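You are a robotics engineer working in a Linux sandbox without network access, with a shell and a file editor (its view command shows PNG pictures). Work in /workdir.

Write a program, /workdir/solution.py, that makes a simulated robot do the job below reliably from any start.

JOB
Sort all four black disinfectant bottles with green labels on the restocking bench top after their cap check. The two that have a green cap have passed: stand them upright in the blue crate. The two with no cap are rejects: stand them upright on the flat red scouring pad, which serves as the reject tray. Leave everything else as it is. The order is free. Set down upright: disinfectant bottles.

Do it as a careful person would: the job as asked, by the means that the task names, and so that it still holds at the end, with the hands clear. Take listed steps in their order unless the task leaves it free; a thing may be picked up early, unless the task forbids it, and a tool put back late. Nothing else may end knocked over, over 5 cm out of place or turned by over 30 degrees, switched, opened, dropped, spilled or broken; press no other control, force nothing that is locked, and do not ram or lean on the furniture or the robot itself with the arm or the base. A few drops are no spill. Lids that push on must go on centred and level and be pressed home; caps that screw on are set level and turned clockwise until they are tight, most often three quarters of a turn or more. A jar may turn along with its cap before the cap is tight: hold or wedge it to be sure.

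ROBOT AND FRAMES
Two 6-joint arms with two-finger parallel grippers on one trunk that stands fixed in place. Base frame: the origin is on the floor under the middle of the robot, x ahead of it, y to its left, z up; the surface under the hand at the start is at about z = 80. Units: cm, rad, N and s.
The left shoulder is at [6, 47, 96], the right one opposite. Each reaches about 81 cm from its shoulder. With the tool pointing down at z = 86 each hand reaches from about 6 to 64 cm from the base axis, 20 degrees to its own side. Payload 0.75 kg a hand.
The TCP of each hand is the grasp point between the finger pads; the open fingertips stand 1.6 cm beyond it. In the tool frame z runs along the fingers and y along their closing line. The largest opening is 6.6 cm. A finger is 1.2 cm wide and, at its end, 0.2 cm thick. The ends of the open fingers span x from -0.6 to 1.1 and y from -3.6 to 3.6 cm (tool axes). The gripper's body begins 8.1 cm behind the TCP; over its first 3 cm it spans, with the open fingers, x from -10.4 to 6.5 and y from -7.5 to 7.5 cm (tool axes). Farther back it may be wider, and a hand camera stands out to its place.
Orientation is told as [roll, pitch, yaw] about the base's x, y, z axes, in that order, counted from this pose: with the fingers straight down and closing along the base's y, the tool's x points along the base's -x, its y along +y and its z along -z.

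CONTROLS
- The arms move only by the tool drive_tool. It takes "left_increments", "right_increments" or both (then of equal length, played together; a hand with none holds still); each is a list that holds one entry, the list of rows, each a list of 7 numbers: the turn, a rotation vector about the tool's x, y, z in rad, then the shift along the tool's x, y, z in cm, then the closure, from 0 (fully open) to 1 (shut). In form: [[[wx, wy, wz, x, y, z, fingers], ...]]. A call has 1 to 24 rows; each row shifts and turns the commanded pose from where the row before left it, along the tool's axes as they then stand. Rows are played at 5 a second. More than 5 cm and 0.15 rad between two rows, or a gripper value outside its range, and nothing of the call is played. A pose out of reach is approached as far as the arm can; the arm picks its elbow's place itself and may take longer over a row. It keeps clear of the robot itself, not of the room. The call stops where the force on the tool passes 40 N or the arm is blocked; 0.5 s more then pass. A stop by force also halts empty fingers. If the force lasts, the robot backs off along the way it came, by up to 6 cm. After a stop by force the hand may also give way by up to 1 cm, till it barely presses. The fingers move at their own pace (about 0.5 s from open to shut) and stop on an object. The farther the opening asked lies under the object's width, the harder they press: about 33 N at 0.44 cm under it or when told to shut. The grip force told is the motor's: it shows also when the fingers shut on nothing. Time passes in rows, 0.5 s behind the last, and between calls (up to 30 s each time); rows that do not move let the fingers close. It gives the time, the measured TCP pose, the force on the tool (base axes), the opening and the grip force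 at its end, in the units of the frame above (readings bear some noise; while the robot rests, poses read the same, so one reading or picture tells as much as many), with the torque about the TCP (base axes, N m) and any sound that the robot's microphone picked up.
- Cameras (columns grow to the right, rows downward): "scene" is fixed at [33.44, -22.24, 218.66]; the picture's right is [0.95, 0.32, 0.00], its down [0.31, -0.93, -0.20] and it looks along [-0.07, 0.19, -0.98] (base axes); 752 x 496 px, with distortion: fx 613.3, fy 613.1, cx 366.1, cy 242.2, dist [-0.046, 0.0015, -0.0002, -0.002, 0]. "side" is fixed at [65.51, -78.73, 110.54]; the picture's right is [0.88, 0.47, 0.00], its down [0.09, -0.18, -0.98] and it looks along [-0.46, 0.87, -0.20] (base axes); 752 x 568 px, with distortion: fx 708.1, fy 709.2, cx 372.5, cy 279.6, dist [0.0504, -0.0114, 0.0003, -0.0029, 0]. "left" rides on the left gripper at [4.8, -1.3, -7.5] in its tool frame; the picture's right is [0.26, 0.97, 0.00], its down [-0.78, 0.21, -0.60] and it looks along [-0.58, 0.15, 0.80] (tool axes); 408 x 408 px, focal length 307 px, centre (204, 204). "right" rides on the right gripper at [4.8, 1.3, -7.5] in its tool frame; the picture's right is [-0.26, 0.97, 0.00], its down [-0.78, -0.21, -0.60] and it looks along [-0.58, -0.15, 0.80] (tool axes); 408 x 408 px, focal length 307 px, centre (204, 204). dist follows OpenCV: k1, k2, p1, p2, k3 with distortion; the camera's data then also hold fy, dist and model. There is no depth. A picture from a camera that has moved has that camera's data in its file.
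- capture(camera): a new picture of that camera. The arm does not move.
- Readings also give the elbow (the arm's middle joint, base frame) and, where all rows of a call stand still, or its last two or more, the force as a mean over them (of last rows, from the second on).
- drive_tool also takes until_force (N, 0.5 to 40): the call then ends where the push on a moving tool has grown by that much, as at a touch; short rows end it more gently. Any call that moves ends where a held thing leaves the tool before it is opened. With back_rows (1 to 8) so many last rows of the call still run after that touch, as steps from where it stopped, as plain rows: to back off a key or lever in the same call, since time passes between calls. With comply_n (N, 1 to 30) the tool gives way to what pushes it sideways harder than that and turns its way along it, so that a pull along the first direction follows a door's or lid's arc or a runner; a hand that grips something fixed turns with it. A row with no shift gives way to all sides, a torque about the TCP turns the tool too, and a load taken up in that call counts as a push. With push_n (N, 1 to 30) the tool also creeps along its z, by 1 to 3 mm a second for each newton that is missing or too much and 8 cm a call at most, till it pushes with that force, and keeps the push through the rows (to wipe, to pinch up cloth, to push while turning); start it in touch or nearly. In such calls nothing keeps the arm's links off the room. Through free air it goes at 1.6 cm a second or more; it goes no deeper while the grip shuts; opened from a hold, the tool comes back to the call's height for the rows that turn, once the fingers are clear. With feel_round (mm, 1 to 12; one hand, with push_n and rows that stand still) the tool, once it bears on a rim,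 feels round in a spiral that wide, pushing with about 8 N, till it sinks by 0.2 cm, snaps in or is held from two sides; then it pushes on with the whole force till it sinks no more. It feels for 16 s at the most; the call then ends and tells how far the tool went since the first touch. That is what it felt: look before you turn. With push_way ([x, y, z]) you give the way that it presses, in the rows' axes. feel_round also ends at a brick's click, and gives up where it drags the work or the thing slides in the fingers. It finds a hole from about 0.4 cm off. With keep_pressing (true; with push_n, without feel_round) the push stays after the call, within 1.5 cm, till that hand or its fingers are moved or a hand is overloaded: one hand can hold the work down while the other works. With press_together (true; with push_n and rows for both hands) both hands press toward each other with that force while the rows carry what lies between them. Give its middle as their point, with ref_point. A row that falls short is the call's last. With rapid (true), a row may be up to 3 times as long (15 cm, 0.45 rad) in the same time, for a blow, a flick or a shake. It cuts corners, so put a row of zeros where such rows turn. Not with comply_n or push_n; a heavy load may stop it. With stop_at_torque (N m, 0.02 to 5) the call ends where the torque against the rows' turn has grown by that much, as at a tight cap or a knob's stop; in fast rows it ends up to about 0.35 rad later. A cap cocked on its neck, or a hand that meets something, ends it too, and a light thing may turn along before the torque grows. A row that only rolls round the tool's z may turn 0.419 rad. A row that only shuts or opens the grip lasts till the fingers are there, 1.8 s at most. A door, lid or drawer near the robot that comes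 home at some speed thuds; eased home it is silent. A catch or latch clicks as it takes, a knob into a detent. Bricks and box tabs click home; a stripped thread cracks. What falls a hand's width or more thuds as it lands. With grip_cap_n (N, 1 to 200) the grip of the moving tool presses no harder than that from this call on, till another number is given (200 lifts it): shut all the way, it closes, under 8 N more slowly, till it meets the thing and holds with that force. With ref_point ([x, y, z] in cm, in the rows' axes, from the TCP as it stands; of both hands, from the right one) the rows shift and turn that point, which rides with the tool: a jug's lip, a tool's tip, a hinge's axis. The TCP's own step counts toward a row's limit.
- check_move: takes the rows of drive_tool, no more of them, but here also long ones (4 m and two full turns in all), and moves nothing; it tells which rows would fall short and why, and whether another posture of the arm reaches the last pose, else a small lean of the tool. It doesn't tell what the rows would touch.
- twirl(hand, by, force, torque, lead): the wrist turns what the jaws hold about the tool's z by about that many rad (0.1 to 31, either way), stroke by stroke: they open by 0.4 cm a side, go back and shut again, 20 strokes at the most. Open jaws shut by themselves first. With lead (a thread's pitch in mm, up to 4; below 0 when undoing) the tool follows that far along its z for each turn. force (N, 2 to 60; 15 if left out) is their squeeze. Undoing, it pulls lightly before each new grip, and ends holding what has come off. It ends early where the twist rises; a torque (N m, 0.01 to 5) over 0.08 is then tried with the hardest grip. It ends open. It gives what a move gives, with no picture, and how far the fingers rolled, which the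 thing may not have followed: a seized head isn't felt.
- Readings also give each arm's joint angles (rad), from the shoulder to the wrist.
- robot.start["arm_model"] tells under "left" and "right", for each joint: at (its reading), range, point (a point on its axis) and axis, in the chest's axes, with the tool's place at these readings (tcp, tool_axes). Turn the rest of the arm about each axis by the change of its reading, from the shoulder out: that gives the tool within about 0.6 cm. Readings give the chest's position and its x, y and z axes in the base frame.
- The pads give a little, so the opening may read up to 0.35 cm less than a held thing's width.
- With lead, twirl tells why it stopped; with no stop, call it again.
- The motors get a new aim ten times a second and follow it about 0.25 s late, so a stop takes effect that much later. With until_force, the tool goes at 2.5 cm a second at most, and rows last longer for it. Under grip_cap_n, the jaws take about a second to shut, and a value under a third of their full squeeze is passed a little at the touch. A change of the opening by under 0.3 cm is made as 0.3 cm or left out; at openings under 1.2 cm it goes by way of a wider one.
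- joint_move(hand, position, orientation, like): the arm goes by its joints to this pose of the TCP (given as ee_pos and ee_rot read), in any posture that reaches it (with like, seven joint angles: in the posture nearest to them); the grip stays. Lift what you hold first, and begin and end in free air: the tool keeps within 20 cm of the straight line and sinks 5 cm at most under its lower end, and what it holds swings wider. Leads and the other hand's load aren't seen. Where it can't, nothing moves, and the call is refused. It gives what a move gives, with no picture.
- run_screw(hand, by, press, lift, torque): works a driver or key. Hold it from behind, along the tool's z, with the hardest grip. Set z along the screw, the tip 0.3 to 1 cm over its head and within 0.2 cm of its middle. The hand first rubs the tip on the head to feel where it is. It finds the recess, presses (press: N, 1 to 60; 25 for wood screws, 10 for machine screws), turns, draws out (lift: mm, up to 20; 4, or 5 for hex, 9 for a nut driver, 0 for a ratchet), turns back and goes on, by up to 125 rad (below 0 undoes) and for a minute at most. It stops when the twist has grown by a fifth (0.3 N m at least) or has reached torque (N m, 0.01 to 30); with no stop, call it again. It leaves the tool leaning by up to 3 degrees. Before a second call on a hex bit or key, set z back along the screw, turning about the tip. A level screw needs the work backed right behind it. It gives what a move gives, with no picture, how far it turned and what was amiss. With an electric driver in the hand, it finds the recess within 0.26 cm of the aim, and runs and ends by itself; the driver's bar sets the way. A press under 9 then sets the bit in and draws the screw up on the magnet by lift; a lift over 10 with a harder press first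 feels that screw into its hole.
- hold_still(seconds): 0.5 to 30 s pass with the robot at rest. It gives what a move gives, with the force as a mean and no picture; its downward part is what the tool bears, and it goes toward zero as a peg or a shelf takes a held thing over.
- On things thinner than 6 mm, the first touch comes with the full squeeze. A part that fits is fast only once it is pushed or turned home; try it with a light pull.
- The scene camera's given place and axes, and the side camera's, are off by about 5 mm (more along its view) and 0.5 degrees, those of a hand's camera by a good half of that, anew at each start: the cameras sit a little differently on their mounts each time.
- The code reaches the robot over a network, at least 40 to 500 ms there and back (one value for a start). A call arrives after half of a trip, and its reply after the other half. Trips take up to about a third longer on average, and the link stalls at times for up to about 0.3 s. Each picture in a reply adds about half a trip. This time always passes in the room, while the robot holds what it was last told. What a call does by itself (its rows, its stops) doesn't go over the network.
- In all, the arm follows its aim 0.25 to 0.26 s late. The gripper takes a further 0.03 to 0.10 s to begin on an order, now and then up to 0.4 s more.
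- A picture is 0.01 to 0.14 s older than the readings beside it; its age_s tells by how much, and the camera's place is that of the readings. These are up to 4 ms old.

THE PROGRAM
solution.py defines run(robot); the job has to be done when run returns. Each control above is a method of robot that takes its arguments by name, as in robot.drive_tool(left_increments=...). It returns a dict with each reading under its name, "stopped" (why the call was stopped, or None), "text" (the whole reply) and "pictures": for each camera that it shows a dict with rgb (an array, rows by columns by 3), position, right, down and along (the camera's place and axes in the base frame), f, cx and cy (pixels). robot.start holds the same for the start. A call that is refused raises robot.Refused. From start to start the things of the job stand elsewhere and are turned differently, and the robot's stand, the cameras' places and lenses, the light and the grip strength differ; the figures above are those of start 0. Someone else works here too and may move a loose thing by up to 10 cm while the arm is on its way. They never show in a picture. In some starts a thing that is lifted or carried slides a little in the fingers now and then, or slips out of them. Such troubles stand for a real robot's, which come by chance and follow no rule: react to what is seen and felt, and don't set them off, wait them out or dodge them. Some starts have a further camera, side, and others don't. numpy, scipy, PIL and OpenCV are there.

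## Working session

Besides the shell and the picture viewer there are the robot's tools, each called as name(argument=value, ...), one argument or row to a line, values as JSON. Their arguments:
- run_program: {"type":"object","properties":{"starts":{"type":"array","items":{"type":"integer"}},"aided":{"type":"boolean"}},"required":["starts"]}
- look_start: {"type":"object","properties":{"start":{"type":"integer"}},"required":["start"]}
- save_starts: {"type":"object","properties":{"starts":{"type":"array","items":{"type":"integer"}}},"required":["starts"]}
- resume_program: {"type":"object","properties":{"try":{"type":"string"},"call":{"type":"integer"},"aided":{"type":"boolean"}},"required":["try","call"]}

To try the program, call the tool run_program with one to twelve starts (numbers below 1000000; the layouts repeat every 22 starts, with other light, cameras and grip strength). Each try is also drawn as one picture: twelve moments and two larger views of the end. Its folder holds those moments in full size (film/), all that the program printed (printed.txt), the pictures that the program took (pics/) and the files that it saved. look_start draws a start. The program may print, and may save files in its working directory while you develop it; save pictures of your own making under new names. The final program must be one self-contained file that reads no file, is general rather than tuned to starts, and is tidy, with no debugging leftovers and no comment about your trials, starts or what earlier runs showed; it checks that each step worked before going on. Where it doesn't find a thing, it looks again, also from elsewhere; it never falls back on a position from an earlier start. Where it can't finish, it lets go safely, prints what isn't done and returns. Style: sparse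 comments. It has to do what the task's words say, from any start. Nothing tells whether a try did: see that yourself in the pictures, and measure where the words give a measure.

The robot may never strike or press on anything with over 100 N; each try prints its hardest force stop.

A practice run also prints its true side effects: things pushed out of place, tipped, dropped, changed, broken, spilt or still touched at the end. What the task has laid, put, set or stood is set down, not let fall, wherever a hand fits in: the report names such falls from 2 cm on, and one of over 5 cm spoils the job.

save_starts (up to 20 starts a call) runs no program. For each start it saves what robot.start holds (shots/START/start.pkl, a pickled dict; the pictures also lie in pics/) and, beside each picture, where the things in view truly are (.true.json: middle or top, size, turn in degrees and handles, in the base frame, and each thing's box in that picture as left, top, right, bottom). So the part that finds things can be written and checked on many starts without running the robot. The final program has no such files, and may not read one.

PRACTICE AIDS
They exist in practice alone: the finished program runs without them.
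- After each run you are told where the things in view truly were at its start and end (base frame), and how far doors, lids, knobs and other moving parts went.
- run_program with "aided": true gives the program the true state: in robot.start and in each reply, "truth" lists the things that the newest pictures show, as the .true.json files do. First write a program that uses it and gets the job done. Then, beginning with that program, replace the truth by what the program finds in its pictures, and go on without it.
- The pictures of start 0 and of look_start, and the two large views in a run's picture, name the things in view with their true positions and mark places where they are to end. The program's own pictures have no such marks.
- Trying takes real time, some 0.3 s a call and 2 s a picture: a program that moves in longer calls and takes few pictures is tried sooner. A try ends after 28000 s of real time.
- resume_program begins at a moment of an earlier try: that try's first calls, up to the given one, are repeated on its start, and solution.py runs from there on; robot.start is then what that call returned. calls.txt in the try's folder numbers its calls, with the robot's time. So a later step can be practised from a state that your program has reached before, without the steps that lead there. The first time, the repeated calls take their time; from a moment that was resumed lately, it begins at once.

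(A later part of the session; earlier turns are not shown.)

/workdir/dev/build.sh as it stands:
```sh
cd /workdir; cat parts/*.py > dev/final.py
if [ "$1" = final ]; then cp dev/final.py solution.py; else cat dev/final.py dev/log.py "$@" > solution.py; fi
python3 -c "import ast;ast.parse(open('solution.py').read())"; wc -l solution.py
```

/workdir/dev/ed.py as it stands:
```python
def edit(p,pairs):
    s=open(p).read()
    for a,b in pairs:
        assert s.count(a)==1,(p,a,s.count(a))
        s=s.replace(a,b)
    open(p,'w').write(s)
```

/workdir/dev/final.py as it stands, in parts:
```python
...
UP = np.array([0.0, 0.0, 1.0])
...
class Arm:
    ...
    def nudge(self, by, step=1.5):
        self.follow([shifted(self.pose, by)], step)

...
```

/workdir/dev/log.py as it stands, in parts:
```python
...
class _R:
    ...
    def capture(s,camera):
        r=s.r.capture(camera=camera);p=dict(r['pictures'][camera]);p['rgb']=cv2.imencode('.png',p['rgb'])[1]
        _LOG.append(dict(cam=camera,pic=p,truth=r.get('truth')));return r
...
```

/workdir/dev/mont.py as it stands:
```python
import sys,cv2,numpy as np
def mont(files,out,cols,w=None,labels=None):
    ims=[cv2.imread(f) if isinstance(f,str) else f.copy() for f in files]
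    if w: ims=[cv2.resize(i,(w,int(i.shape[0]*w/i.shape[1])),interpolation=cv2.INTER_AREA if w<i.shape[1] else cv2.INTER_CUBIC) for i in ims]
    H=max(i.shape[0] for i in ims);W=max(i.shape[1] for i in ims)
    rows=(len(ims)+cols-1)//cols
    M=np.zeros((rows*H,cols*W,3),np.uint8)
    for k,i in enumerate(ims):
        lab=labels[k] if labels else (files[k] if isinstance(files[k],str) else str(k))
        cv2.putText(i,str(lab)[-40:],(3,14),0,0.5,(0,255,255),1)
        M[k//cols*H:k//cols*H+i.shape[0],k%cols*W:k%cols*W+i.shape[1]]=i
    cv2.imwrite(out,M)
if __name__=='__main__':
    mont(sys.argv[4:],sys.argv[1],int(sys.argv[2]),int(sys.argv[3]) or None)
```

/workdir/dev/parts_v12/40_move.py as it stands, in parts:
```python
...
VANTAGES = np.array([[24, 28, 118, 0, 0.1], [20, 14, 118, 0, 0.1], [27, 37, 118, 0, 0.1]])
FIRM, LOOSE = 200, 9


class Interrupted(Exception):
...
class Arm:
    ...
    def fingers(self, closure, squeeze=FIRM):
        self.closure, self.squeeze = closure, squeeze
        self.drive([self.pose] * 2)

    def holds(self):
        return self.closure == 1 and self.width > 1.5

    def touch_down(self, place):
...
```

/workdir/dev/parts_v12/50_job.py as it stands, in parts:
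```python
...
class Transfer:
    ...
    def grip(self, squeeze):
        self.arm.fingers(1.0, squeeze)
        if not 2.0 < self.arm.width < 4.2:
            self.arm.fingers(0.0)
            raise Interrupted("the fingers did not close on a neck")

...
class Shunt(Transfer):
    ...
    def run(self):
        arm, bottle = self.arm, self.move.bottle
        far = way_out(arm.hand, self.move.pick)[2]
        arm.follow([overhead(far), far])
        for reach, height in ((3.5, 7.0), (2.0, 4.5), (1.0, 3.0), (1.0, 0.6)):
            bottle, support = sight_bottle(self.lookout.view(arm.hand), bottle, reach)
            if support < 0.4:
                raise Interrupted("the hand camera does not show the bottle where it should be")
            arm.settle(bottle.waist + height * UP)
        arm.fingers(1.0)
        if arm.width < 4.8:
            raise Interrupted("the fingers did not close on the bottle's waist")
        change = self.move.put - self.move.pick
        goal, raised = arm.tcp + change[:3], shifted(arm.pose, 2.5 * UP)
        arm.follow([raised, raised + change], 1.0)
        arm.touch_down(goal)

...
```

run_program(
  starts=[160,161,162,163,164,165,166,167,168,169,170,171],
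)

```text
start 160: the program ran to its end; ended at 359 s after 247 calls; force stops 0; side effects: none; picture: runs/033_start160/film.png
truly, at the start (base frame, cm): pine disinfectant bottle middle [32.3, 25.2, 89.3], turned -69.0 degrees; crate top [53.3, 22.0, 81.2], turned -90.0 degrees; pine disinfectant bottle middle [33.8, 2.9, 89.3], turned 164.0 degrees; pine disinfectant bottle middle [39.4, -14.5, 89.3], turned -158.0 degrees; scouring pad middle [54.9, -22.8, 80.5], turned 0.0 degrees; pine disinfectant bottle middle [41.8, -24.0, 89.3], turned -154.0 degrees; pine disinfectant cap middle [33.8, 2.9, 97.9], turned 164.0 degrees; pine disinfectant cap middle [32.3, 25.2, 97.9], turned -69.0 degrees; plastic crate middle [53.3, 22.0, 86.0], turned -90.0 degrees
truly, at the end (base frame, cm): pine disinfectant bottle middle [48.9, 17.0, 90.5], turned -64.0 degrees; crate top [53.3, 22.0, 81.2], turned -90.0 degrees; pine disinfectant bottle middle [53.8, 27.8, 90.5], turned -161.0 degrees; pine disinfectant bottle middle [58.1, -21.6, 90.1], turned 180.0 degrees; scouring pad middle [55.0, -22.7, 80.4], turned -1.0 degrees; pine disinfectant bottle middle [50.7, -23.8, 90.1], turned -167.0 degrees; pine disinfectant cap middle [53.8, 27.8, 99.1], turned -161.0 degrees; bathroom cleaner cap middle [60.0, -60.0, 104.0], turned -95.0 degrees; pine disinfectant cap middle [48.9, 17.0, 99.1], turned -64.0 degrees; bathroom cleaner bottle middle [60.0, -60.0, 92.1], turned -95.0 degrees
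truly, parts that move: kitchen scale tare button slides from 0 (shut) to 2 (open) mm: -0 at the start, -0 to -0 on the way, -0 at the end; print key slides from 0 (shut) to 4 (open) mm: -0 at the start, -0 to -0 on the way, -0 at the end; clear key slides from 0 (shut) to 4 (open) mm: -0 at the start, -0 to -0 on the way, -0 at the end; checker power switch turns from 8 (shut) to -8 (open) degrees: -8 at the start, -8 to -8 on the way, -8 at the end
Looking again: stopped in row 9 (right hand): the held thing left the tool; the commanded pose is now the measured one
The capped bottles stand in the crate and the open ones on the pad.

start 161: the program ran to its end; ended at 258 s after 167 calls; force stops 0; side effects: none; picture: runs/033_start161/film.png
truly, at the start (base frame, cm): pine disinfectant bottle middle [32.6, 24.4, 89.3], turned 72.0 degrees; crate top [60.9, 25.0, 81.2], turned -15.0 degrees; pine disinfectant bottle middle [38.4, -5.1, 89.3], turned 120.0 degrees; pine disinfectant bottle middle [45.5, -14.9, 89.3], turned -10.0 degrees; scouring pad middle [55.9, -32.9, 80.5], turned 171.0 degrees; pine disinfectant bottle middle [36.9, -40.6, 89.3], turned -159.0 degrees; pine disinfectant cap middle [38.4, -5.1, 97.9], turned 120.0 degrees; pine disinfectant cap middle [32.6, 24.4, 97.9], turned 72.0 degrees; plastic crate middle [60.9, 25.0, 86.0], turned -15.0 degrees
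truly, at the end (base frame, cm): pine disinfectant bottle middle [56.6, 31.5, 90.5], turned 95.0 degrees; crate top [60.9, 25.0, 81.2], turned -15.0 degrees; pine disinfectant bottle middle [51.6, 23.6, 90.5], turned 147.0 degrees; pine disinfectant bottle middle [59.1, -33.2, 90.1], turned -35.0 degrees; scouring pad middle [56.0, -32.9, 80.4], turned 171.0 degrees; pine disinfectant bottle middle [52.2, -30.9, 90.1], turned -152.0 degrees; pine disinfectant cap middle [56.6, 31.5, 99.1], turned 95.0 degrees; pine disinfectant cap middle [51.6, 23.6, 99.1], turned 147.0 degrees; bathroom cleaner cap middle [60.0, -60.0, 104.0], turned -95.0 degrees; bathroom cleaner bottle middle [60.0, -60.0, 92.1], turned -95.0 degrees
truly, parts that move: kitchen scale tare button slides from 0 (shut) to 2 (open) mm: -0 at the start, -0 to -0 on the way, -0 at the end; print key slides from 0 (shut) to 4 (open) mm: -0 at the start, -0 to -0 on the way, -0 at the end; clear key slides from 0 (shut) to 4 (open) mm: -0 at the start, -0 to -0 on the way, -0 at the end; checker power switch turns from 8 (shut) to -8 (open) degrees: -8 at the start, -8 to -8 on the way, -8 at the end
The capped bottles stand in the crate and the open ones on the pad.

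start 162: the program ran to its end; ended at 225 s after 162 calls; force stops 0; side effects: none; picture: runs/033_start162/film.png
truly, at the start (base frame, cm): pine disinfectant bottle middle [28.2, 19.9, 89.3], turned -111.0 degrees; crate top [51.5, 17.0, 81.2], turned -90.0 degrees; pine disinfectant bottle middle [32.7, 5.7, 89.3], turned 155.0 degrees; pine disinfectant bottle middle [33.4, -8.4, 89.3], turned -86.0 degrees; scouring pad middle [47.5, -13.2, 80.5], turned -118.0 degrees; pine disinfectant bottle middle [36.2, -36.0, 89.3], turned -151.0 degrees; pine disinfectant cap middle [28.2, 19.9, 97.9], turned -111.0 degrees; pine disinfectant cap middle [32.7, 5.7, 97.9], turned 155.0 degrees; plastic crate middle [51.5, 17.0, 86.0], turned -90.0 degrees; kitchen scale tare button middle [72.9, -27.5, 81.9], slid to -0.0 (shut 0.0, open 0.2); measuring jug middle [73.0, -0.1, 87.2], turned 90.0 degrees
truly, at the end (base frame, cm): pine disinfectant bottle middle [46.8, 11.6, 90.5], turned -101.0 degrees; crate top [51.5, 17.0, 81.2], turned -90.0 degrees; pine disinfectant bottle middle [51.8, 22.2, 90.5], turned -177.0 degrees; pine disinfectant bottle middle [48.1, -9.7, 90.0], turned -99.0 degrees; scouring pad middle [47.6, -13.2, 80.4], turned -118.0 degrees; pine disinfectant bottle middle [46.4, -16.8, 90.0], turned -138.0 degrees; bathroom cleaner cap middle [55.0, -65.0, 104.0], turned -95.0 degrees; pine disinfectant cap middle [51.8, 22.2, 99.1], turned -177.0 degrees; bathroom cleaner bottle middle [55.0, -65.0, 92.1], turned -95.0 degrees; pine disinfectant cap middle [46.8, 11.6, 99.1], turned -101.0 degrees
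truly, parts that move: kitchen scale tare button slides from 0 (shut) to 2 (open) mm: -0 at the start, -0 to -0 on the way, -0 at the end; print key slides from 0 (shut) to 4 (open) mm: -0 at the start, -0 to -0 on the way, -0 at the end; clear key slides from 0 (shut) to 4 (open) mm: -0 at the start, -0 to -0 on the way, -0 at the end; floor soap pump slides from 0 (shut) to 30 (open) mm: -0 at the start, -0 to -0 on the way, -0 at the end
Looking again: stopped in row 10 (right hand): the held thing left the tool; the commanded pose is now the measured one
The capped bottles stand in the crate and the open ones on the pad.

start 163: the program ran to its end; ended at 255 s after 162 calls; force stops 0; side effects: none; picture: runs/033_start163/film.png
truly, at the start (base frame, cm): pine disinfectant bottle middle [38.5, 13.6, 89.3], turned -171.0 degrees; crate top [65.5, 31.6, 81.2], turned 87.0 degrees; pine disinfectant bottle middle [33.9, -9.4, 89.3], turned 14.0 degrees; pine disinfectant bottle middle [46.3, -8.7, 89.3], turned 123.0 degrees; scouring pad middle [62.5, -13.7, 80.5], turned -62.0 degrees; pine disinfectant bottle middle [32.1, -32.1, 89.3], turned -48.0 degrees; pine disinfectant cap middle [38.5, 13.6, 97.9], turned -171.0 degrees; pine disinfectant cap middle [33.9, -9.4, 97.9], turned 14.0 degrees; plastic crate middle [65.5, 31.6, 86.0], turned 87.0 degrees
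truly, at the end (base frame, cm): pine disinfectant bottle middle [60.5, 37.1, 90.5], turned -135.0 degrees; crate top [65.5, 31.6, 81.2], turned 87.0 degrees; pine disinfectant bottle middle [64.4, 26.3, 90.5], turned 61.0 degrees; pine disinfectant bottle middle [61.6, -9.9, 90.1], turned 107.0 degrees; scouring pad middle [62.5, -13.7, 80.4], turned -62.0 degrees; pine disinfectant bottle middle [62.8, -17.4, 90.1], turned -52.0 degrees; pine disinfectant cap middle [60.5, 37.1, 99.1], turned -135.0 degrees; bathroom cleaner cap middle [60.0, -65.0, 104.0], turned -95.0 degrees
truly, parts that move: kitchen scale tare button slides from 0 (shut) to 2 (open) mm: -0 at the start, -0 to -0 on the way, -0 at the end; floor soap pump slides from 0 (shut) to 30 (open) mm: -0 at the start, -0 to -0 on the way, -0 at the end; print key slides from 0 (shut) to 4 (open) mm: -0 at the start, -0 to -0 on the way, -0 at the end; clear key slides from 0 (shut) to 4 (open) mm: -0 at the start, -0 to -0 on the way, -0 at the end; checker power switch turns from 8 (shut) to -8 (open) degrees: -8 at the start, -8 to -8 on the way, -8 at the end
The capped bottles stand in the crate and the open ones on the pad.

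start 164: the program ran to its end; ended at 414 s after 244 calls; force stops 0; side effects: none; picture: runs/033_start164/film.png
truly, at the start (base frame, cm): pine disinfectant bottle middle [32.8, 10.2, 89.3], turned -45.0 degrees; crate top [57.9, 7.3, 81.2], turned 91.0 degrees; pine disinfectant bottle middle [39.5, -2.2, 89.3], turned -75.0 degrees; pine disinfectant bottle middle [34.8, -19.3, 89.3], turned -104.0 degrees; scouring pad middle [61.8, -37.1, 80.5], turned -82.0 degrees; pine disinfectant bottle middle [49.9, -25.4, 89.3], turned -180.0 degrees; pine disinfectant cap middle [32.8, 10.2, 97.9], turned -45.0 degrees; pine disinfectant cap middle [39.5, -2.2, 97.9], turned -75.0 degrees; plastic crate middle [57.9, 7.3, 86.0], turned 91.0 degrees; bathroom cleaner cap middle [60.0, -65.0, 104.0], turned -95.0 degrees
truly, at the end (base frame, cm): pine disinfectant bottle middle [54.1, 1.7, 90.5], turned -36.0 degrees; crate top [57.9, 7.3, 81.2], turned 91.0 degrees; pine disinfectant bottle middle [53.4, 16.1, 90.5], turned -53.0 degrees; pine disinfectant bottle middle [60.9, -40.3, 90.0], turned -140.0 degrees; scouring pad middle [61.8, -37.1, 80.4], turned -82.0 degrees; pine disinfectant bottle middle [61.8, -33.1, 90.1], turned 170.0 degrees; bathroom cleaner cap middle [60.0, -65.0, 104.0], turned -95.0 degrees; pine disinfectant cap middle [53.4, 16.1, 99.1], turned -53.0 degrees
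truly, parts that move: kitchen scale tare button slides from 0 (shut) to 2 (open) mm: -0 at the start, -0 to -0 on the way, -0 at the end; print key slides from 0 (shut) to 4 (open) mm: -0 at the start, -0 to -0 on the way, -0 at the end; clear key slides from 0 (shut) to 4 (open) mm: -0 at the start, -0 to -0 on the way, -0 at the end; checker power switch turns from 8 (shut) to -8 (open) degrees: -8 at the start, -8 to -8 on the way, -8 at the end; label printer lid turns from 0 (shut) to 105 (open) degrees: -0 at the start, -0 to -0 on the way, -0 at the end; floor soap pump slides from 0 (shut) to 30 (open) mm: -0 at the start, -0 to -0 on the way, -0 at the end
Looking again: stopped in row 9 (right hand): the held thing left the tool; the commanded pose is now the measured one
Looking again: stopped in row 10 (right hand): the held thing left the tool; the commanded pose is now the measured one
Looking again: the two cameras disagree on the bottle's place
The capped bottles stand in the crate and the open ones on the pad.

start 165: the program ran to its end; ended at 252 s after 178 calls; force stops 0; side effects: none; picture: runs/033_start165/film.png
truly, at the start (base frame, cm): pine disinfectant bottle middle [33.1, 12.3, 89.3], turned 142.0 degrees; crate top [61.0, 21.3, 81.2], turned -90.0 degrees; pine disinfectant bottle middle [31.2, -5.5, 89.3], turned -157.0 degrees; pine disinfectant bottle middle [43.3, -10.3, 89.3], turned -40.0 degrees; scouring pad middle [65.1, -22.1, 80.5], turned 80.0 degrees; pine disinfectant bottle middle [34.9, -28.9, 89.3], turned 95.0 degrees; pine disinfectant cap middle [33.1, 12.3, 97.9], turned 142.0 degrees; pine disinfectant cap middle [31.2, -5.5, 97.9], turned -157.0 degrees; plastic crate middle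 [61.0, 21.3, 86.0], turned -90.0 degrees
truly, at the end (base frame, cm): pine disinfectant bottle middle [56.6, 27.2, 90.5], turned 172.0 degrees; crate top [61.0, 21.3, 81.2], turned -90.0 degrees; pine disinfectant bottle middle [55.9, 16.5, 90.5], turned -125.0 degrees; pine disinfectant bottle middle [63.2, -25.5, 90.1], turned -65.0 degrees; scouring pad middle [65.2, -22.1, 80.4], turned 80.0 degrees; pine disinfectant bottle middle [67.2, -18.8, 90.1], turned 93.0 degrees; pine disinfectant cap middle [56.6, 27.2, 99.1], turned 172.0 degrees; bathroom cleaner cap middle [60.0, -65.0, 104.0], turned -95.0 degrees; pine disinfectant cap middle [55.9, 16.5, 99.1], turned -125.0 degrees
truly, parts that move: kitchen scale tare button slides from 0 (shut) to 2 (open) mm: -0 at the start, -0 to -0 on the way, -0 at the end; print key slides from 0 (shut) to 4 (open) mm: -0 at the start, -0 to -0 on the way, -0 at the end; floor soap pump slides from 0 (shut) to 30 (open) mm: -0 at the start, -0 to -0 on the way, -0 at the end
Looking again: the two cameras disagree on the bottle's place
The capped bottles stand in the crate and the open ones on the pad.

start 166: the program ran to its end; ended at 217 s after 157 calls; force stops 0; side effects: none; picture: runs/033_start166/film.png
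truly, at the start (base frame, cm): pine disinfectant bottle middle [36.9, 33.4, 89.3], turned -142.0 degrees; crate top [60.2, 19.1, 81.2], turned -92.0 degrees; pine disinfectant bottle middle [37.3, 9.6, 89.3], turned -64.0 degrees; pine disinfectant bottle middle [39.4, -6.0, 89.3], turned -65.0 degrees; scouring pad middle [61.6, -7.4, 80.5], turned 158.0 degrees; pine disinfectant bottle middle [44.0, -21.6, 89.3], turned 84.0 degrees; pine disinfectant cap middle [37.3, 9.6, 97.9], turned -64.0 degrees; pine disinfectant cap middle [36.9, 33.4, 97.9], turned -143.0 degrees; plastic crate middle [60.2, 19.1, 86.0], turned -92.0 degrees
truly, at the end (base frame, cm): pine disinfectant bottle middle [56.2, 24.8, 90.5], turned -142.0 degrees; crate top [60.2, 19.1, 81.2], turned -92.0 degrees; pine disinfectant bottle middle [56.0, 14.1, 90.5], turned -47.0 degrees; pine disinfectant bottle middle [65.2, -7.4, 90.1], turned -80.0 degrees; scouring pad middle [61.6, -7.4, 80.4], turned 157.0 degrees; pine disinfectant bottle middle [57.8, -7.1, 90.1], turned 81.0 degrees; bathroom cleaner cap middle [60.0, -60.0, 104.0], turned -95.0 degrees; pine disinfectant cap middle [56.2, 24.8, 99.1], turned -142.0 degrees; bathroom cleaner bottle middle [60.0, -60.0, 92.1], turned -95.0 degrees
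truly, parts that move: kitchen scale tare button slides from 0 (shut) to 2 (open) mm: -0 at the start, -0 to -0 on the way, -0 at the end; floor soap pump slides from 0 (shut) to 30 (open) mm: -0 at the start, -0 to -0 on the way, -0 at the end
The capped bottles stand in the crate and the open ones on the pad.

start 167: the program ran to its end; ended at 238 s after 158 calls; force stops 0; side effects: none; picture: runs/033_start167/film.png
truly, at the start (base frame, cm): pine disinfectant bottle middle [33.7, 17.0, 89.3], turned -166.0 degrees; crate top [60.5, 27.7, 81.2], turned 85.0 degrees; pine disinfectant bottle middle [30.7, 4.3, 89.3], turned -86.0 degrees; pine disinfectant bottle middle [44.1, 3.1, 89.3], turned -114.0 degrees; scouring pad middle [65.1, -5.1, 80.5], turned -54.0 degrees; pine disinfectant bottle middle [41.0, -14.8, 89.3], turned -129.0 degrees; pine disinfectant cap middle [33.7, 17.0, 97.9], turned -166.0 degrees; pine disinfectant cap middle [30.7, 4.3, 97.9], turned -86.0 degrees; plastic crate middle [60.5, 27.7, 86.0], turned 85.0 degrees
truly, at the end (base frame, cm): pine disinfectant bottle middle [56.5, 33.3, 90.5], turned -135.0 degrees; crate top [60.5, 27.7, 81.2], turned 85.0 degrees; pine disinfectant bottle middle [55.1, 22.0, 90.5], turned -54.0 degrees; pine disinfectant bottle middle [63.3, -2.4, 90.0], turned -126.0 degrees; scouring pad middle [65.1, -5.1, 80.4], turned -54.0 degrees; pine disinfectant bottle middle [68.5, -7.6, 90.0], turned -137.0 degrees; pine disinfectant cap middle [56.5, 33.3, 99.1], turned -135.0 degrees; bathroom cleaner cap middle [60.0, -65.0, 104.0], turned -95.0 degrees; pine disinfectant cap middle [55.1, 22.0, 99.1], turned -54.0 degrees
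truly, parts that move: kitchen scale tare button slides from 0 (shut) to 2 (open) mm: -0 at the start, -0 to -0 on the way, -0 at the end; floor soap pump slides from 0 (shut) to 30 (open) mm: -0 at the start, -0 to -0 on the way, -0 at the end
The capped bottles stand in the crate and the open ones on the pad.

start 168: the program ran to its end; ended at 209 s after 150 calls; force stops 0; side effects: none; picture: runs/033_start168/film.png
truly, at the start (base frame, cm): pine disinfectant bottle middle [29.2, 23.1, 89.3], turned 136.0 degrees; crate top [55.8, 23.7, 81.2], turned 88.0 degrees; pine disinfectant bottle middle [32.5, 3.6, 89.3], turned 105.0 degrees; pine disinfectant bottle middle [45.3, -17.6, 89.3], turned -87.0 degrees; scouring pad middle [58.8, -10.6, 80.5], turned 20.0 degrees; pine disinfectant bottle middle [28.8, -26.5, 89.3], turned -108.0 degrees; pine disinfectant cap middle [29.2, 23.1, 97.9], turned 136.0 degrees; pine disinfectant cap middle [32.5, 3.6, 97.9], turned 105.0 degrees; plastic crate middle [55.8, 23.7, 86.0], turned 88.0 degrees
truly, at the end (base frame, cm): pine disinfectant bottle middle [51.6, 18.4, 90.5], turned 148.0 degrees; crate top [55.8, 23.7, 81.2], turned 88.0 degrees; pine disinfectant bottle middle [56.5, 29.1, 90.5], turned 143.0 degrees; pine disinfectant bottle middle [62.2, -8.3, 90.0], turned -88.0 degrees; scouring pad middle [58.9, -10.6, 80.4], turned 20.0 degrees; pine disinfectant bottle middle [55.4, -12.5, 90.0], turned -111.0 degrees; pine disinfectant cap middle [56.5, 29.1, 99.1], turned 143.0 degrees; bathroom cleaner cap middle [55.0, -70.0, 104.0], turned -95.0 degrees; pine disinfectant cap middle [51.6, 18.4, 99.1], turned 148.0 degrees
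truly, parts that move: kitchen scale tare button slides from 0 (shut) to 2 (open) mm: -0 at the start, -0 to -0 on the way, -0 at the end; floor soap pump slides from 0 (shut) to 30 (open) mm: -0 at the start, -0 to -0 on the way, -0 at the end
The capped bottles stand in the crate and the open ones on the pad.

start 169: the program ran to its end; ended at 394 s after 253 calls; force stops 0; side effects: none; picture: runs/033_start169/film.png
truly, at the start (base frame, cm): pine disinfectant bottle middle [26.7, 11.4, 89.3], turned 72.0 degrees; crate top [52.3, 17.0, 81.2], turned -90.0 degrees; pine disinfectant bottle middle [34.3, -5.3, 89.3], turned -18.0 degrees; pine disinfectant bottle middle [35.4, -15.9, 89.3], turned 63.0 degrees; scouring pad middle [51.4, -23.4, 80.5], turned -124.0 degrees; pine disinfectant bottle middle [28.4, -37.6, 89.3], turned 98.0 degrees; pine disinfectant cap middle [26.7, 11.4, 97.9], turned 72.0 degrees; pine disinfectant cap middle [34.3, -5.3, 97.9], turned -18.0 degrees; plastic crate middle [52.3, 17.0, 86.0], turned -90.0 degrees
truly, at the end (base frame, cm): pine disinfectant bottle middle [52.6, 22.1, 90.5], turned 106.0 degrees; crate top [52.3, 17.0, 81.2], turned -90.0 degrees; pine disinfectant bottle middle [49.2, 11.8, 90.5], turned 9.0 degrees; pine disinfectant bottle middle [54.5, -21.0, 90.1], turned 46.0 degrees; scouring pad middle [51.5, -23.3, 80.4], turned -124.0 degrees; pine disinfectant bottle middle [48.8, -26.0, 90.1], turned 102.0 degrees; bathroom cleaner cap middle [55.0, -65.0, 104.0], turned -95.0 degrees; pine disinfectant cap middle [52.6, 22.1, 99.1], turned 106.0 degrees; bathroom cleaner bottle middle [55.0, -65.0, 92.1], turned -95.0 degrees; pine disinfectant cap middle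 [49.2, 11.8, 99.1], turned 9.0 degrees; toilet cleaner cap middle [56.4, -77.2, 101.1], turned -85.0 degrees
truly, parts that move: kitchen scale tare button slides from 0 (shut) to 2 (open) mm: -0 at the start, -0 to -0 on the way, -0 at the end; print key slides from 0 (shut) to 4 (open) mm: -0 at the start, -0 to -0 on the way, -0 at the end; clear key slides from 0 (shut) to 4 (open) mm: -0 at the start, -0 to -0 on the way, -0 at the end; checker power switch turns from 8 (shut) to -8 (open) degrees: -8 at the start, -8 to -8 on the way, -8 at the end; floor soap pump slides from 0 (shut) to 30 (open) mm: -0 at the start, -0 to -0 on the way, -0 at the end
Looking again: stopped in row 7 (left hand): the held thing left the tool; the commanded pose is now the measured one
Looking again: left hand out of reach, approached as far as the arm can
Looking again: left hand out of reach, approached as far as the arm can
The capped bottles stand in the crate and the open ones on the pad.

start 170: the program ran to its end; ended at 284 s after 163 calls; force stops 0; side effects: none; picture: runs/033_start170/film.png
truly, at the start (base frame, cm): pine disinfectant bottle middle [44.0, 5.4, 89.3], turned 13.0 degrees; crate top [59.2, 29.9, 81.2], turned 157.0 degrees; pine disinfectant bottle middle [29.2, -9.5, 89.3], turned 176.0 degrees; pine disinfectant bottle middle [38.0, -14.3, 89.3], turned 57.0 degrees; scouring pad middle [54.7, -7.2, 80.5], turned 9.0 degrees; pine disinfectant bottle middle [40.0, -27.9, 89.3], turned 16.0 degrees; pine disinfectant cap middle [44.0, 5.4, 97.9], turned 13.0 degrees; pine disinfectant cap middle [29.2, -9.5, 97.9], turned 176.0 degrees; plastic crate middle [59.2, 29.9, 86.0], turned 157.0 degrees; bathroom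 cleaner cap middle [55.0, -60.0, 104.0], turned -95.0 degrees
truly, at the end (base frame, cm): pine disinfectant bottle middle [54.6, 33.5, 90.5], turned 42.0 degrees; crate top [59.2, 29.9, 81.2], turned 157.0 degrees; pine disinfectant bottle middle [62.4, 24.4, 90.5], turned -138.0 degrees; pine disinfectant bottle middle [51.0, -9.4, 90.1], turned 51.0 degrees; scouring pad middle [54.8, -7.1, 80.4], turned 9.0 degrees; pine disinfectant bottle middle [58.2, -6.4, 90.1], turned 26.0 degrees; bathroom cleaner cap middle [55.0, -60.0, 104.0], turned -95.0 degrees; pine disinfectant cap middle [54.6, 33.5, 99.1], turned 42.0 degrees; bathroom cleaner bottle middle [55.0, -60.0, 92.1], turned -95.0 degrees; toilet cleaner cap middle [56.4, -72.2, 101.1], turned -85.0 degrees
truly, parts that move: print key slides from 0 (shut) to 4 (open) mm: -0 at the start, -0 to -0 on the way, -0 at the end; kitchen scale tare button slides from 0 (shut) to 2 (open) mm: -0 at the start, -0 to -0 on the way, -0 at the end; clear key slides from 0 (shut) to 4 (open) mm: -0 at the start, -0 to -0 on the way, -0 at the end; checker power switch turns from 8 (shut) to -8 (open) degrees: -8 at the start, -8 to -8 on the way, -8 at the end; floor soap pump slides from 0 (shut) to 30 (open) mm: -0 at the start, -0 to -0 on the way, -0 at the end
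The capped bottles stand in the crate and the open ones on the pad.

start 171: the program ran to its end; ended at 395 s after 256 calls; force stops 0; side effects: pine tipped; spilled 298 ml or g; pine was dropped, not set down; something was spilt; picture: runs/033_start171/film.png
truly, at the start (base frame, cm): pine disinfectant bottle middle [34.3, 30.0, 89.3], turned 170.0 degrees; crate top [54.6, 22.0, 81.2], turned -90.0 degrees; pine disinfectant bottle middle [32.6, 5.0, 89.3], turned 63.0 degrees; pine disinfectant bottle middle [35.4, -14.8, 89.3], turned -61.0 degrees; scouring pad middle [59.5, -17.3, 80.5], turned 124.0 degrees; pine disinfectant bottle middle [39.0, -27.9, 89.3], turned -2.0 degrees; pine disinfectant cap middle [32.6, 5.0, 97.9], turned 63.0 degrees; pine disinfectant cap middle [34.3, 30.0, 97.9], turned 170.0 degrees; plastic crate middle [54.6, 22.0, 86.0], turned -90.0 degrees
truly, at the end (base frame, cm): pine disinfectant bottle middle [49.8, 16.5, 90.5], turned 173.0 degrees; crate top [54.6, 22.0, 81.2], turned -90.0 degrees; pine disinfectant bottle middle [54.6, 26.8, 90.5], turned 98.0 degrees; pine disinfectant bottle middle [58.0, -14.2, 90.1], turned -74.0 degrees; scouring pad middle [59.6, -17.3, 80.4], turned 124.0 degrees; pine disinfectant cap middle [54.6, 26.8, 99.1], turned 98.0 degrees; bathroom cleaner cap middle [60.0, -60.0, 104.0], turned -95.0 degrees; pine disinfectant cap middle [49.8, 16.5, 99.1], turned 173.0 degrees; bathroom cleaner bottle middle [60.0, -60.0, 92.1], turned -95.0 degrees
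truly, parts that move: kitchen scale tare button slides from 0 (shut) to 2 (open) mm: -0 at the start, -0 to -0 on the way, -0 at the end; print key slides from 0 (shut) to 4 (open) mm: -0 at the start, -0 to -0 on the way, -0 at the end; clear key slides from 0 (shut) to 4 (open) mm: -0 at the start, -0 to -0 on the way, -0 at the end; checker power switch turns from 8 (shut) to -8 (open) degrees: -8 at the start, -8 to -8 on the way, -8 at the end; floor soap pump slides from 0 (shut) to 30 (open) mm: -0 at the start, -0 to -0 on the way, -0 at the end
Looking again: stopped in row 10 (right hand): the held thing left the tool; the commanded pose is now the measured one
Not done: the open bottle at [ 56.3 -15.4] is not on the pad.
```

```bash
cd /workdir && cp solution.py dev/final_033.py; head -40 runs/033_start171/calls.txt | cut -c1-160; ls runs/033_start171/pics | grep png | head -24 | tr '\n' ' '
```

```text
1 4.3 s drive_tool
2 5.1 s joint_move
3 9.5 s drive_tool
4 10.3 s joint_move
5 10.4 s capture
6 17.2 s drive_tool
7 17.2 s capture
8 17.5 s capture
9 20.6 s drive_tool
10 21.8 s drive_tool
11 21.8 s capture
12 23.9 s drive_tool
13 24.9 s drive_tool
14 25.0 s capture
15 26.7 s drive_tool
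16 29.8 s drive_tool
17 32.5 s drive_tool
18 35.9 s drive_tool
19 36.7 s joint_move
20 36.8 s capture
21 39.7 s capture
22 43.9 s drive_tool
23 44.0 s capture
24 44.1 s capture
25 47.8 s drive_tool
26 52.3 s drive_tool
27 52.3 s capture
28 52.5 s capture
29 56.1 s drive_tool
30 61.9 s drive_tool
31 61.9 s capture
32 62.0 s capture
33 66.5 s drive_tool
34 72.5 s drive_tool
35 72.6 s capture
36 72.7 s capture
37 77.1 s drive_tool
38 81.6 s drive_tool
39 81.7 s capture
40 81.8 s capture
000_left.png 000_right.png 000_scene.png 000_side.png 007_scene.png 010_right.png 011_scene.png 014_right.png 018_right.png 026_scene.png 027_side.png 030_scene.png 031_left.png 035_scene.png 036_right.png 040_scene.png 041_left.png 045_scene.png 046_right.png 050_scene.png 051_left.png 055_scene.png 056_right.png 060_right.png 
```

View /workdir/runs/033_start171/film.png

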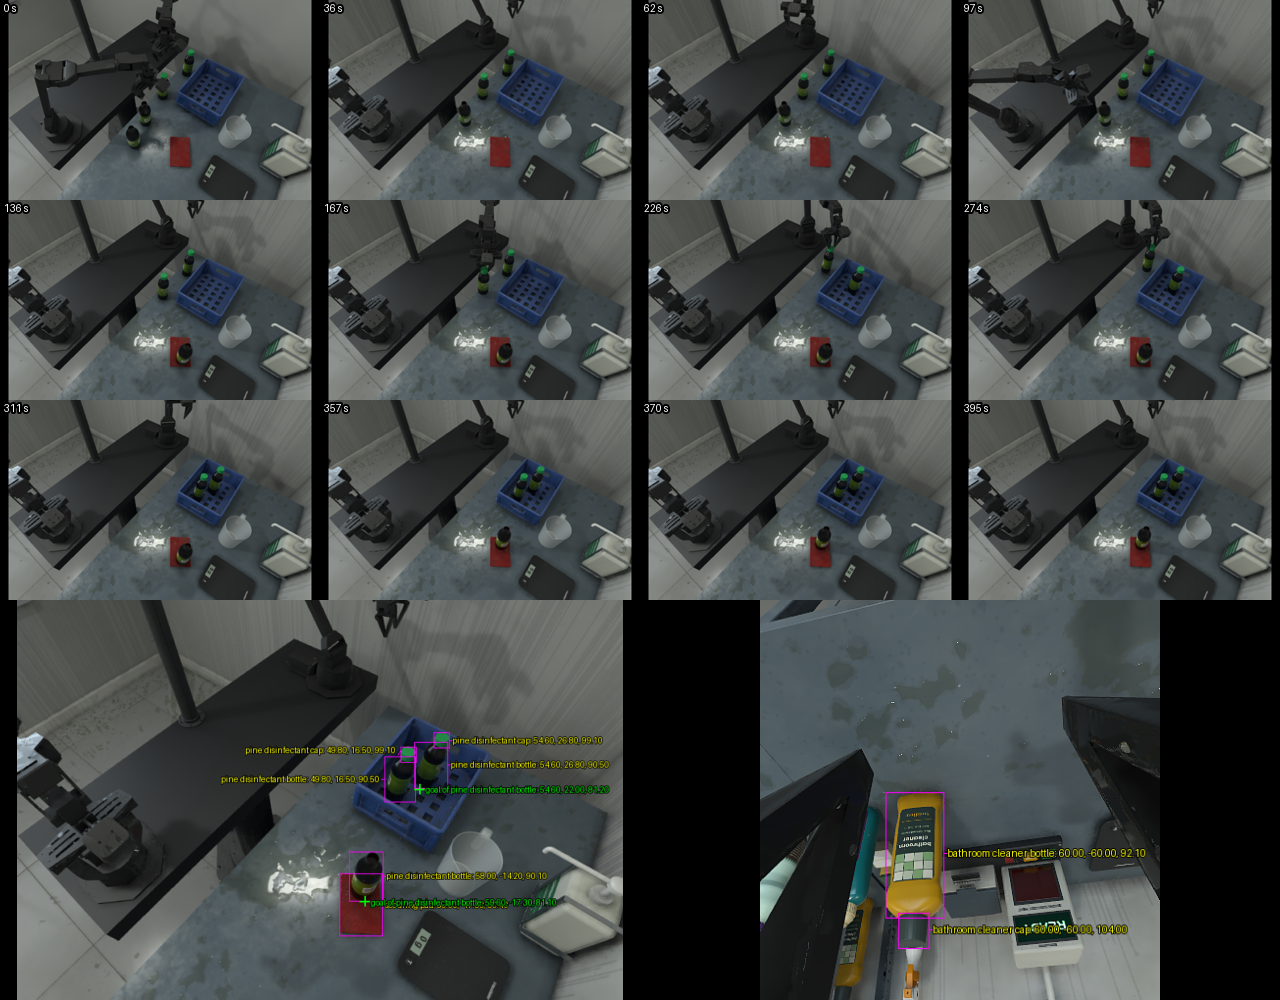

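```bash
cd /workdir && cat > solution.py <<'EOF'
def run(robot):
    print(robot.start["text"][:500])
    for k in range(3):
        for c in ("right", "scene"):
            r = robot.capture(camera=c)
            print(k, c, r["time"], [t["centre"] for t in r.get("truth", []) if t["name"] == "pine disinfectant bottle" and t["centre"][1] < -18])
        robot.hold_still(seconds=0.5)
EOF
```

```text
(no output)
```

resume_program(
  try="033_start171",
  call=16,
  aided=true,
)

```text
start 171: the program crashed; ended at 30 s after 1 calls; force stops 0; side effects: pine tipped; spilled 295 ml or g; pine was dropped, not set down; something was spilt; picture: runs/034_start171/film.png
truly, at the start (base frame, cm): pine disinfectant bottle middle [34.3, 30.0, 89.3], turned 170.0 degrees; crate top [54.6, 22.0, 81.2], turned -90.0 degrees; pine disinfectant bottle middle [32.6, 5.0, 89.3], turned 63.0 degrees; pine disinfectant bottle middle [35.4, -14.8, 89.3], turned -61.0 degrees; scouring pad middle [59.5, -17.3, 80.5], turned 124.0 degrees; pine disinfectant bottle middle [39.0, -27.9, 89.3], turned -2.0 degrees; pine disinfectant cap middle [32.6, 5.0, 97.9], turned 63.0 degrees; pine disinfectant cap middle [34.3, 30.0, 97.9], turned 170.0 degrees; plastic crate middle [54.6, 22.0, 86.0], turned -90.0 degrees
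truly, at the end (base frame, cm): pine disinfectant bottle middle [34.3, 30.0, 89.3], turned 170.0 degrees; crate top [54.6, 22.0, 81.2], turned -90.0 degrees; pine disinfectant bottle middle [32.6, 5.0, 89.3], turned 63.0 degrees; pine disinfectant bottle middle [35.4, -14.8, 89.3], turned -61.0 degrees; scouring pad middle [59.5, -17.3, 80.5], turned 124.0 degrees; pine disinfectant bottle middle [-59.9, -27.9, 3.3], turned 78.0 degrees; pine disinfectant cap middle [34.3, 30.0, 97.9], turned 170.0 degrees; pine disinfectant cap middle [32.6, 5.0, 97.9], turned 63.0 degrees; bathroom cleaner cap middle [60.0, -60.0, 104.0], turned -95.0 degrees; bathroom cleaner bottle middle [60.0, -60.0, 92.1], turned -95.0 degrees; kitchen scale tare button middle [76.0, -22.5, 81.9], slid to -0.0 (shut 0.0, open 0.2)
truly, parts that move: kitchen scale tare button slides from 0 (shut) to 2 (open) mm: -0 at the start, -0 to -0 on the way, -0 at the end
time: 29.8
left_ee_pos: [24.96, 47.03, 111.79]
left_ee_rot: [0.0, -0.192, -0.004]
left_force: [0.3, 1.5, -0.2]
left_ft_torque: [-0.01, -0.02, -0.01]
left_width: 6.59
left_gripper_force: 0.0
left_joint angles: [-0.003, -0.661, 0.0, 1.96, 0.002, 1.653, -0.007]
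left_elbow: [-7.69, 46.99, 123.31]
right_ee_pos: [38.57, -28.51, 102.44]
right_ee_rot: [0.0, -0.492, 0.518]
right_force: [1.0, 1.2, 1.8]
right_ft_torque: [-0.08, 0.02, 0.0]
right_width: 0.0
right_gripper_force: 23.6
right_joint angles: [0.51
Traceback (most recent call last):
  File "solution.py", line 6, in run
    print(k, c, r["time"], [t["centre"] for t in r.get("truth", []) if t["name"] == "pine disinfectant bottle" and t["centre"][1] < -18])
                ~^^^^^^^^
KeyError: 'time'
```

```bash
cd /workdir && sh dev/build.sh final; ls runs/034_start171/pics runs/034_start171/film; python3 dev/mont.py dev/m1.png 3 420 runs/033_start171/pics/018_right.png $(ls runs/034_start171/pics/*right.png | tail -1) $(ls runs/034_start171/film/*.png | head -1)
```

```text
1337 solution.py
runs/034_start171/film:
00_0s.png
01_5s.png
02_5s.png
03_10s.png
04_10s.png
05_17s.png
06_17s.png
07_24s.png
08_24s.png
09_30s.png
10_30s.png
11_30s.png

runs/034_start171/pics:
023_right.json
023_right.png
```

View /workdir/dev/m1.png

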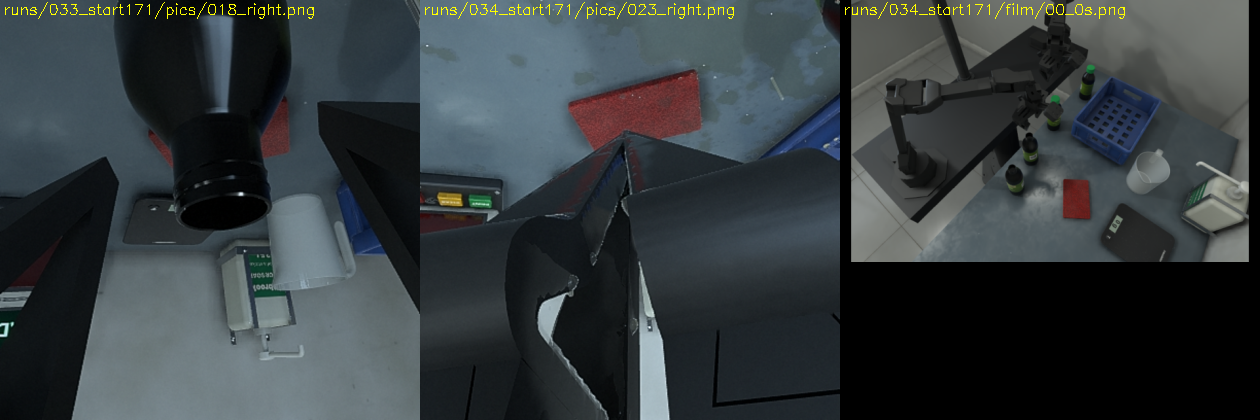

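```bash
cd /workdir && cat > dev/exp3.py <<'EOF'


def run(robot):
    arm = Arm(robot, "right")
    w = arm.width
    print("w", w, robot.start["right_gripper_force"])
    for under in (1.2, 0.8, 0.45, 0.1, 0.6, 0.25, 0.6):
        c = 1 - (w - under) / 6.6
        r = robot.drive_tool(right_increments=[[[0, 0, 0, 0, 0, 0, c]] * 2])
        print(under, r["right_width"], r["right_gripper_force"], r["stopped"])
    arm.closure = c
    try:
        arm.nudge(6 * UP, 1.2)
    except Interrupted as e:
        print(e)
    r = robot.hold_still(seconds=1)
    print(r["right_ee_pos"], r["right_width"], r["right_gripper_force"])
EOF
cat parts/*.py dev/exp3.py > solution.py
```

```text
(no output)
```

resume_program(
  try="033_start171",
  call=15,
)

```text
start 171: the program ran to its end; ended at 38 s after 9 calls; force stops 0; side effects: pine disinfectant bottle was let fall 2 cm into its place; picture: runs/035_start171/film.png
truly, at the start (base frame, cm): pine disinfectant bottle middle [34.3, 30.0, 89.3], turned 170.0 degrees; crate top [54.6, 22.0, 81.2], turned -90.0 degrees; pine disinfectant bottle middle [32.6, 5.0, 89.3], turned 63.0 degrees; pine disinfectant bottle middle [35.4, -14.8, 89.3], turned -61.0 degrees; scouring pad middle [59.5, -17.3, 80.5], turned 124.0 degrees; pine disinfectant bottle middle [39.0, -27.9, 89.3], turned -2.0 degrees; pine disinfectant cap middle [32.6, 5.0, 97.9], turned 63.0 degrees; pine disinfectant cap middle [34.3, 30.0, 97.9], turned 170.0 degrees; plastic crate middle [54.6, 22.0, 86.0], turned -90.0 degrees
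truly, at the end (base frame, cm): pine disinfectant bottle middle [34.3, 30.0, 89.3], turned 170.0 degrees; crate top [54.6, 22.0, 81.2], turned -90.0 degrees; pine disinfectant bottle middle [32.6, 5.0, 89.3], turned 63.0 degrees; pine disinfectant bottle middle [35.4, -14.8, 89.3], turned -61.0 degrees; scouring pad middle [59.5, -17.3, 80.5], turned 124.0 degrees; pine disinfectant bottle middle [38.3, -29.1, 89.3], turned 2.0 degrees; pine disinfectant cap middle [34.3, 30.0, 97.9], turned 170.0 degrees; pine disinfectant cap middle [32.6, 5.0, 97.9], turned 63.0 degrees; bathroom cleaner cap middle [60.0, -60.0, 104.0], turned -95.0 degrees; bathroom cleaner bottle middle [60.0, -60.0, 92.1], turned -95.0 degrees; kitchen scale tare button middle [76.0, -22.5, 81.9], slid to -0.0 (shut 0.0, open 0.2)
truly, parts that move: kitchen scale tare button slides from 0 (shut) to 2 (open) mm: -0 at the start, -0 to -0 on the way, -0 at the end
w 2.75 32.8
1.2 2.75 33.3 None
0.8 2.75 32.8 None
0.45 2.75 20.4 None
0.1 2.79 7.6 None
0.6 2.73 31.8 None
0.25 2.77 14.1 None
0.6 2.73 31.9 None
stopped in row 10 (right hand): the held thing left the tool; the commanded pose is now the measured one
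[38.7, -28.32, 102.05] 2.12 0.1
```

```bash
cd /workdir && cat > dev/e1.py <<'EOF'
import sys;sys.path.insert(0,'dev')
from ed import edit
edit('parts/40_move.py',[
("FIRM, LOOSE = 200, 9\n","FIRM, LOOSE = 200, 9\nOPENING, OVERTRAVEL = 6.6, 0.6\n"),
("""    def holds(self):
        return self.closure == 1 and self.width > 1.5
""","""    def clasp(self, squeeze=FIRM):
        \"\"\"Grip with no more overtravel than the force needs, so that the fingers cannot flick their load away.\"\"\"
        self.fingers(1.0, squeeze)
        if self.holds():
            self.fingers(1 - (self.width - OVERTRAVEL) / OPENING, squeeze)

    def holds(self):
        return self.closure > 0 and self.width > max(OPENING * (1 - self.closure) + 0.12, 1.5)
"""),
])
edit('parts/50_job.py',[
("        self.arm.fingers(1.0, squeeze)\n","        self.arm.clasp(squeeze)\n"),
("        arm.fingers(1.0)\n","        arm.clasp()\n"),
])
EOF
python3 dev/e1.py; sh dev/build.sh
```

```text
1387 solution.py
```

resume_program(
  try="033_start171",
  call=19,
)

```text
start 171: the program ran to its end; ended at 394 s after 204 calls; force stops 0; side effects: pine tipped; spilled 295 ml or g; pine was dropped, not set down; something was spilt; picture: runs/036_start171/film.png
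truly, at the start (base frame, cm): pine disinfectant bottle middle [34.3, 30.0, 89.3], turned 170.0 degrees; crate top [54.6, 22.0, 81.2], turned -90.0 degrees; pine disinfectant bottle middle [32.6, 5.0, 89.3], turned 63.0 degrees; pine disinfectant bottle middle [35.4, -14.8, 89.3], turned -61.0 degrees; scouring pad middle [59.5, -17.3, 80.5], turned 124.0 degrees; pine disinfectant bottle middle [39.0, -27.9, 89.3], turned -2.0 degrees; pine disinfectant cap middle [32.6, 5.0, 97.9], turned 63.0 degrees; pine disinfectant cap middle [34.3, 30.0, 97.9], turned 170.0 degrees; plastic crate middle [54.6, 22.0, 86.0], turned -90.0 degrees
truly, at the end (base frame, cm): pine disinfectant bottle middle [50.0, 16.7, 90.5], turned 165.0 degrees; crate top [54.6, 22.0, 81.2], turned -90.0 degrees; pine disinfectant bottle middle [54.6, 26.7, 90.5], turned 98.0 degrees; pine disinfectant bottle middle [57.8, -14.2, 90.1], turned -73.0 degrees; scouring pad middle [59.5, -17.3, 80.4], turned 124.0 degrees; pine disinfectant bottle middle [-62.7, -47.4, 3.0], turned 82.0 degrees; pine disinfectant cap middle [54.6, 26.7, 99.1], turned 98.0 degrees; bathroom cleaner cap middle [60.0, -60.0, 104.0], turned -95.0 degrees; pine disinfectant cap middle [50.0, 16.7, 99.1], turned 165.0 degrees; bathroom cleaner bottle middle [60.0, -60.0, 92.1], turned -95.0 degrees
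truly, parts that move: kitchen scale tare button slides from 0 (shut) to 2 (open) mm: -0 at the start, -0 to -0 on the way, -0 at the end; print key slides from 0 (shut) to 4 (open) mm: -0 at the start, -0 to -0 on the way, -0 at the end; clear key slides from 0 (shut) to 4 (open) mm: -0 at the start, -0 to -0 on the way, -0 at the end; floor soap pump slides from 0 (shut) to 30 (open) mm: -0 at the start, -0 to -0 on the way, -0 at the end; checker power switch turns from 8 (shut) to -8 (open) degrees: -8 at the start, -8 to -8 on the way, -8 at the end
Not done: the open bottle at [ 55.9 -15. ] is not on the pad.
```

```bash
cd /workdir && grep '^survey\|^move\|tie\|!!' runs/036_start171/trace.txt | sed 's/crate\[[^]]*\]//' | cut -c1-190
```

```text
survey C[32.2  4.7 80. ] C[34.1 29.5 80. ] o[ 34.9 -15.3  80. ] pad[ 58.91 -17.95   2.16]  local []
move right [ 34.86 -15.3   97.7    0.     0.52] [ 57.6  -14.37  98.6    0.     0.52]
  tie [ 34.86 -15.3   80.  ] [0.83 0.29]
  tie [ 57.24 -14.99  80.9 ] [0.52 0.58]
survey C[32.2  4.7 80. ] C[34.1 29.5 80. ] o[ 57.2 -15.   80.9] pad[ 58.92 -17.94   2.16]  local [array([ 3.39, -0.25])]
move left [32.86  5.03 97.7   0.    0.26] [54.94 26.77 98.9   0.    0.26]
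  tie [32.22  4.7  80.  ] [ 0.22 -0.21]
  tie [54.48 25.67 81.2 ] [0.09 0.74]
survey C[34.1 29.5 80. ] C[54.5 25.7 81.2] o[ 57.2 -15.   80.9] pad[ 58.92 -17.94   2.16]  local [array([ 3.39, -0.24])]
move left [34.23 29.82 97.7   0.    0.26] [50.08 15.94 98.9   0.    0.26]
  tie [34.07 29.53 80.  ] [0.2  0.28]
  tie [49.75 15.67 81.2 ] [0.15 0.68]
survey C[54.5 25.6 81.2] C[49.7 15.7 81.2] o[ 57.2 -15.   80.9] o[ 55.5 -15.4  84. ]LIES-54 pad[ 58.92 -17.94   2.16]  local [array([ 3.39, -0.23])]
survey C[54.5 25.7 81.2] C[49.6 16.2 81.2] o[ 57.3 -15.   80.9] o[ 55.4 -15.4  84. ]LIES-53 pad[ 58.92 -17.93   2.16]  local [array([ 3.37, -0.24])]
survey C[54.5 25.6 81.2] C[49.6 16.2 81.2] o[ 57.2 -15.   80.9] o[ 55.4 -15.5  84. ]LIES-53 pad[ 58.92 -17.93   2.16]  local [array([ 3.38, -0.23])]
```

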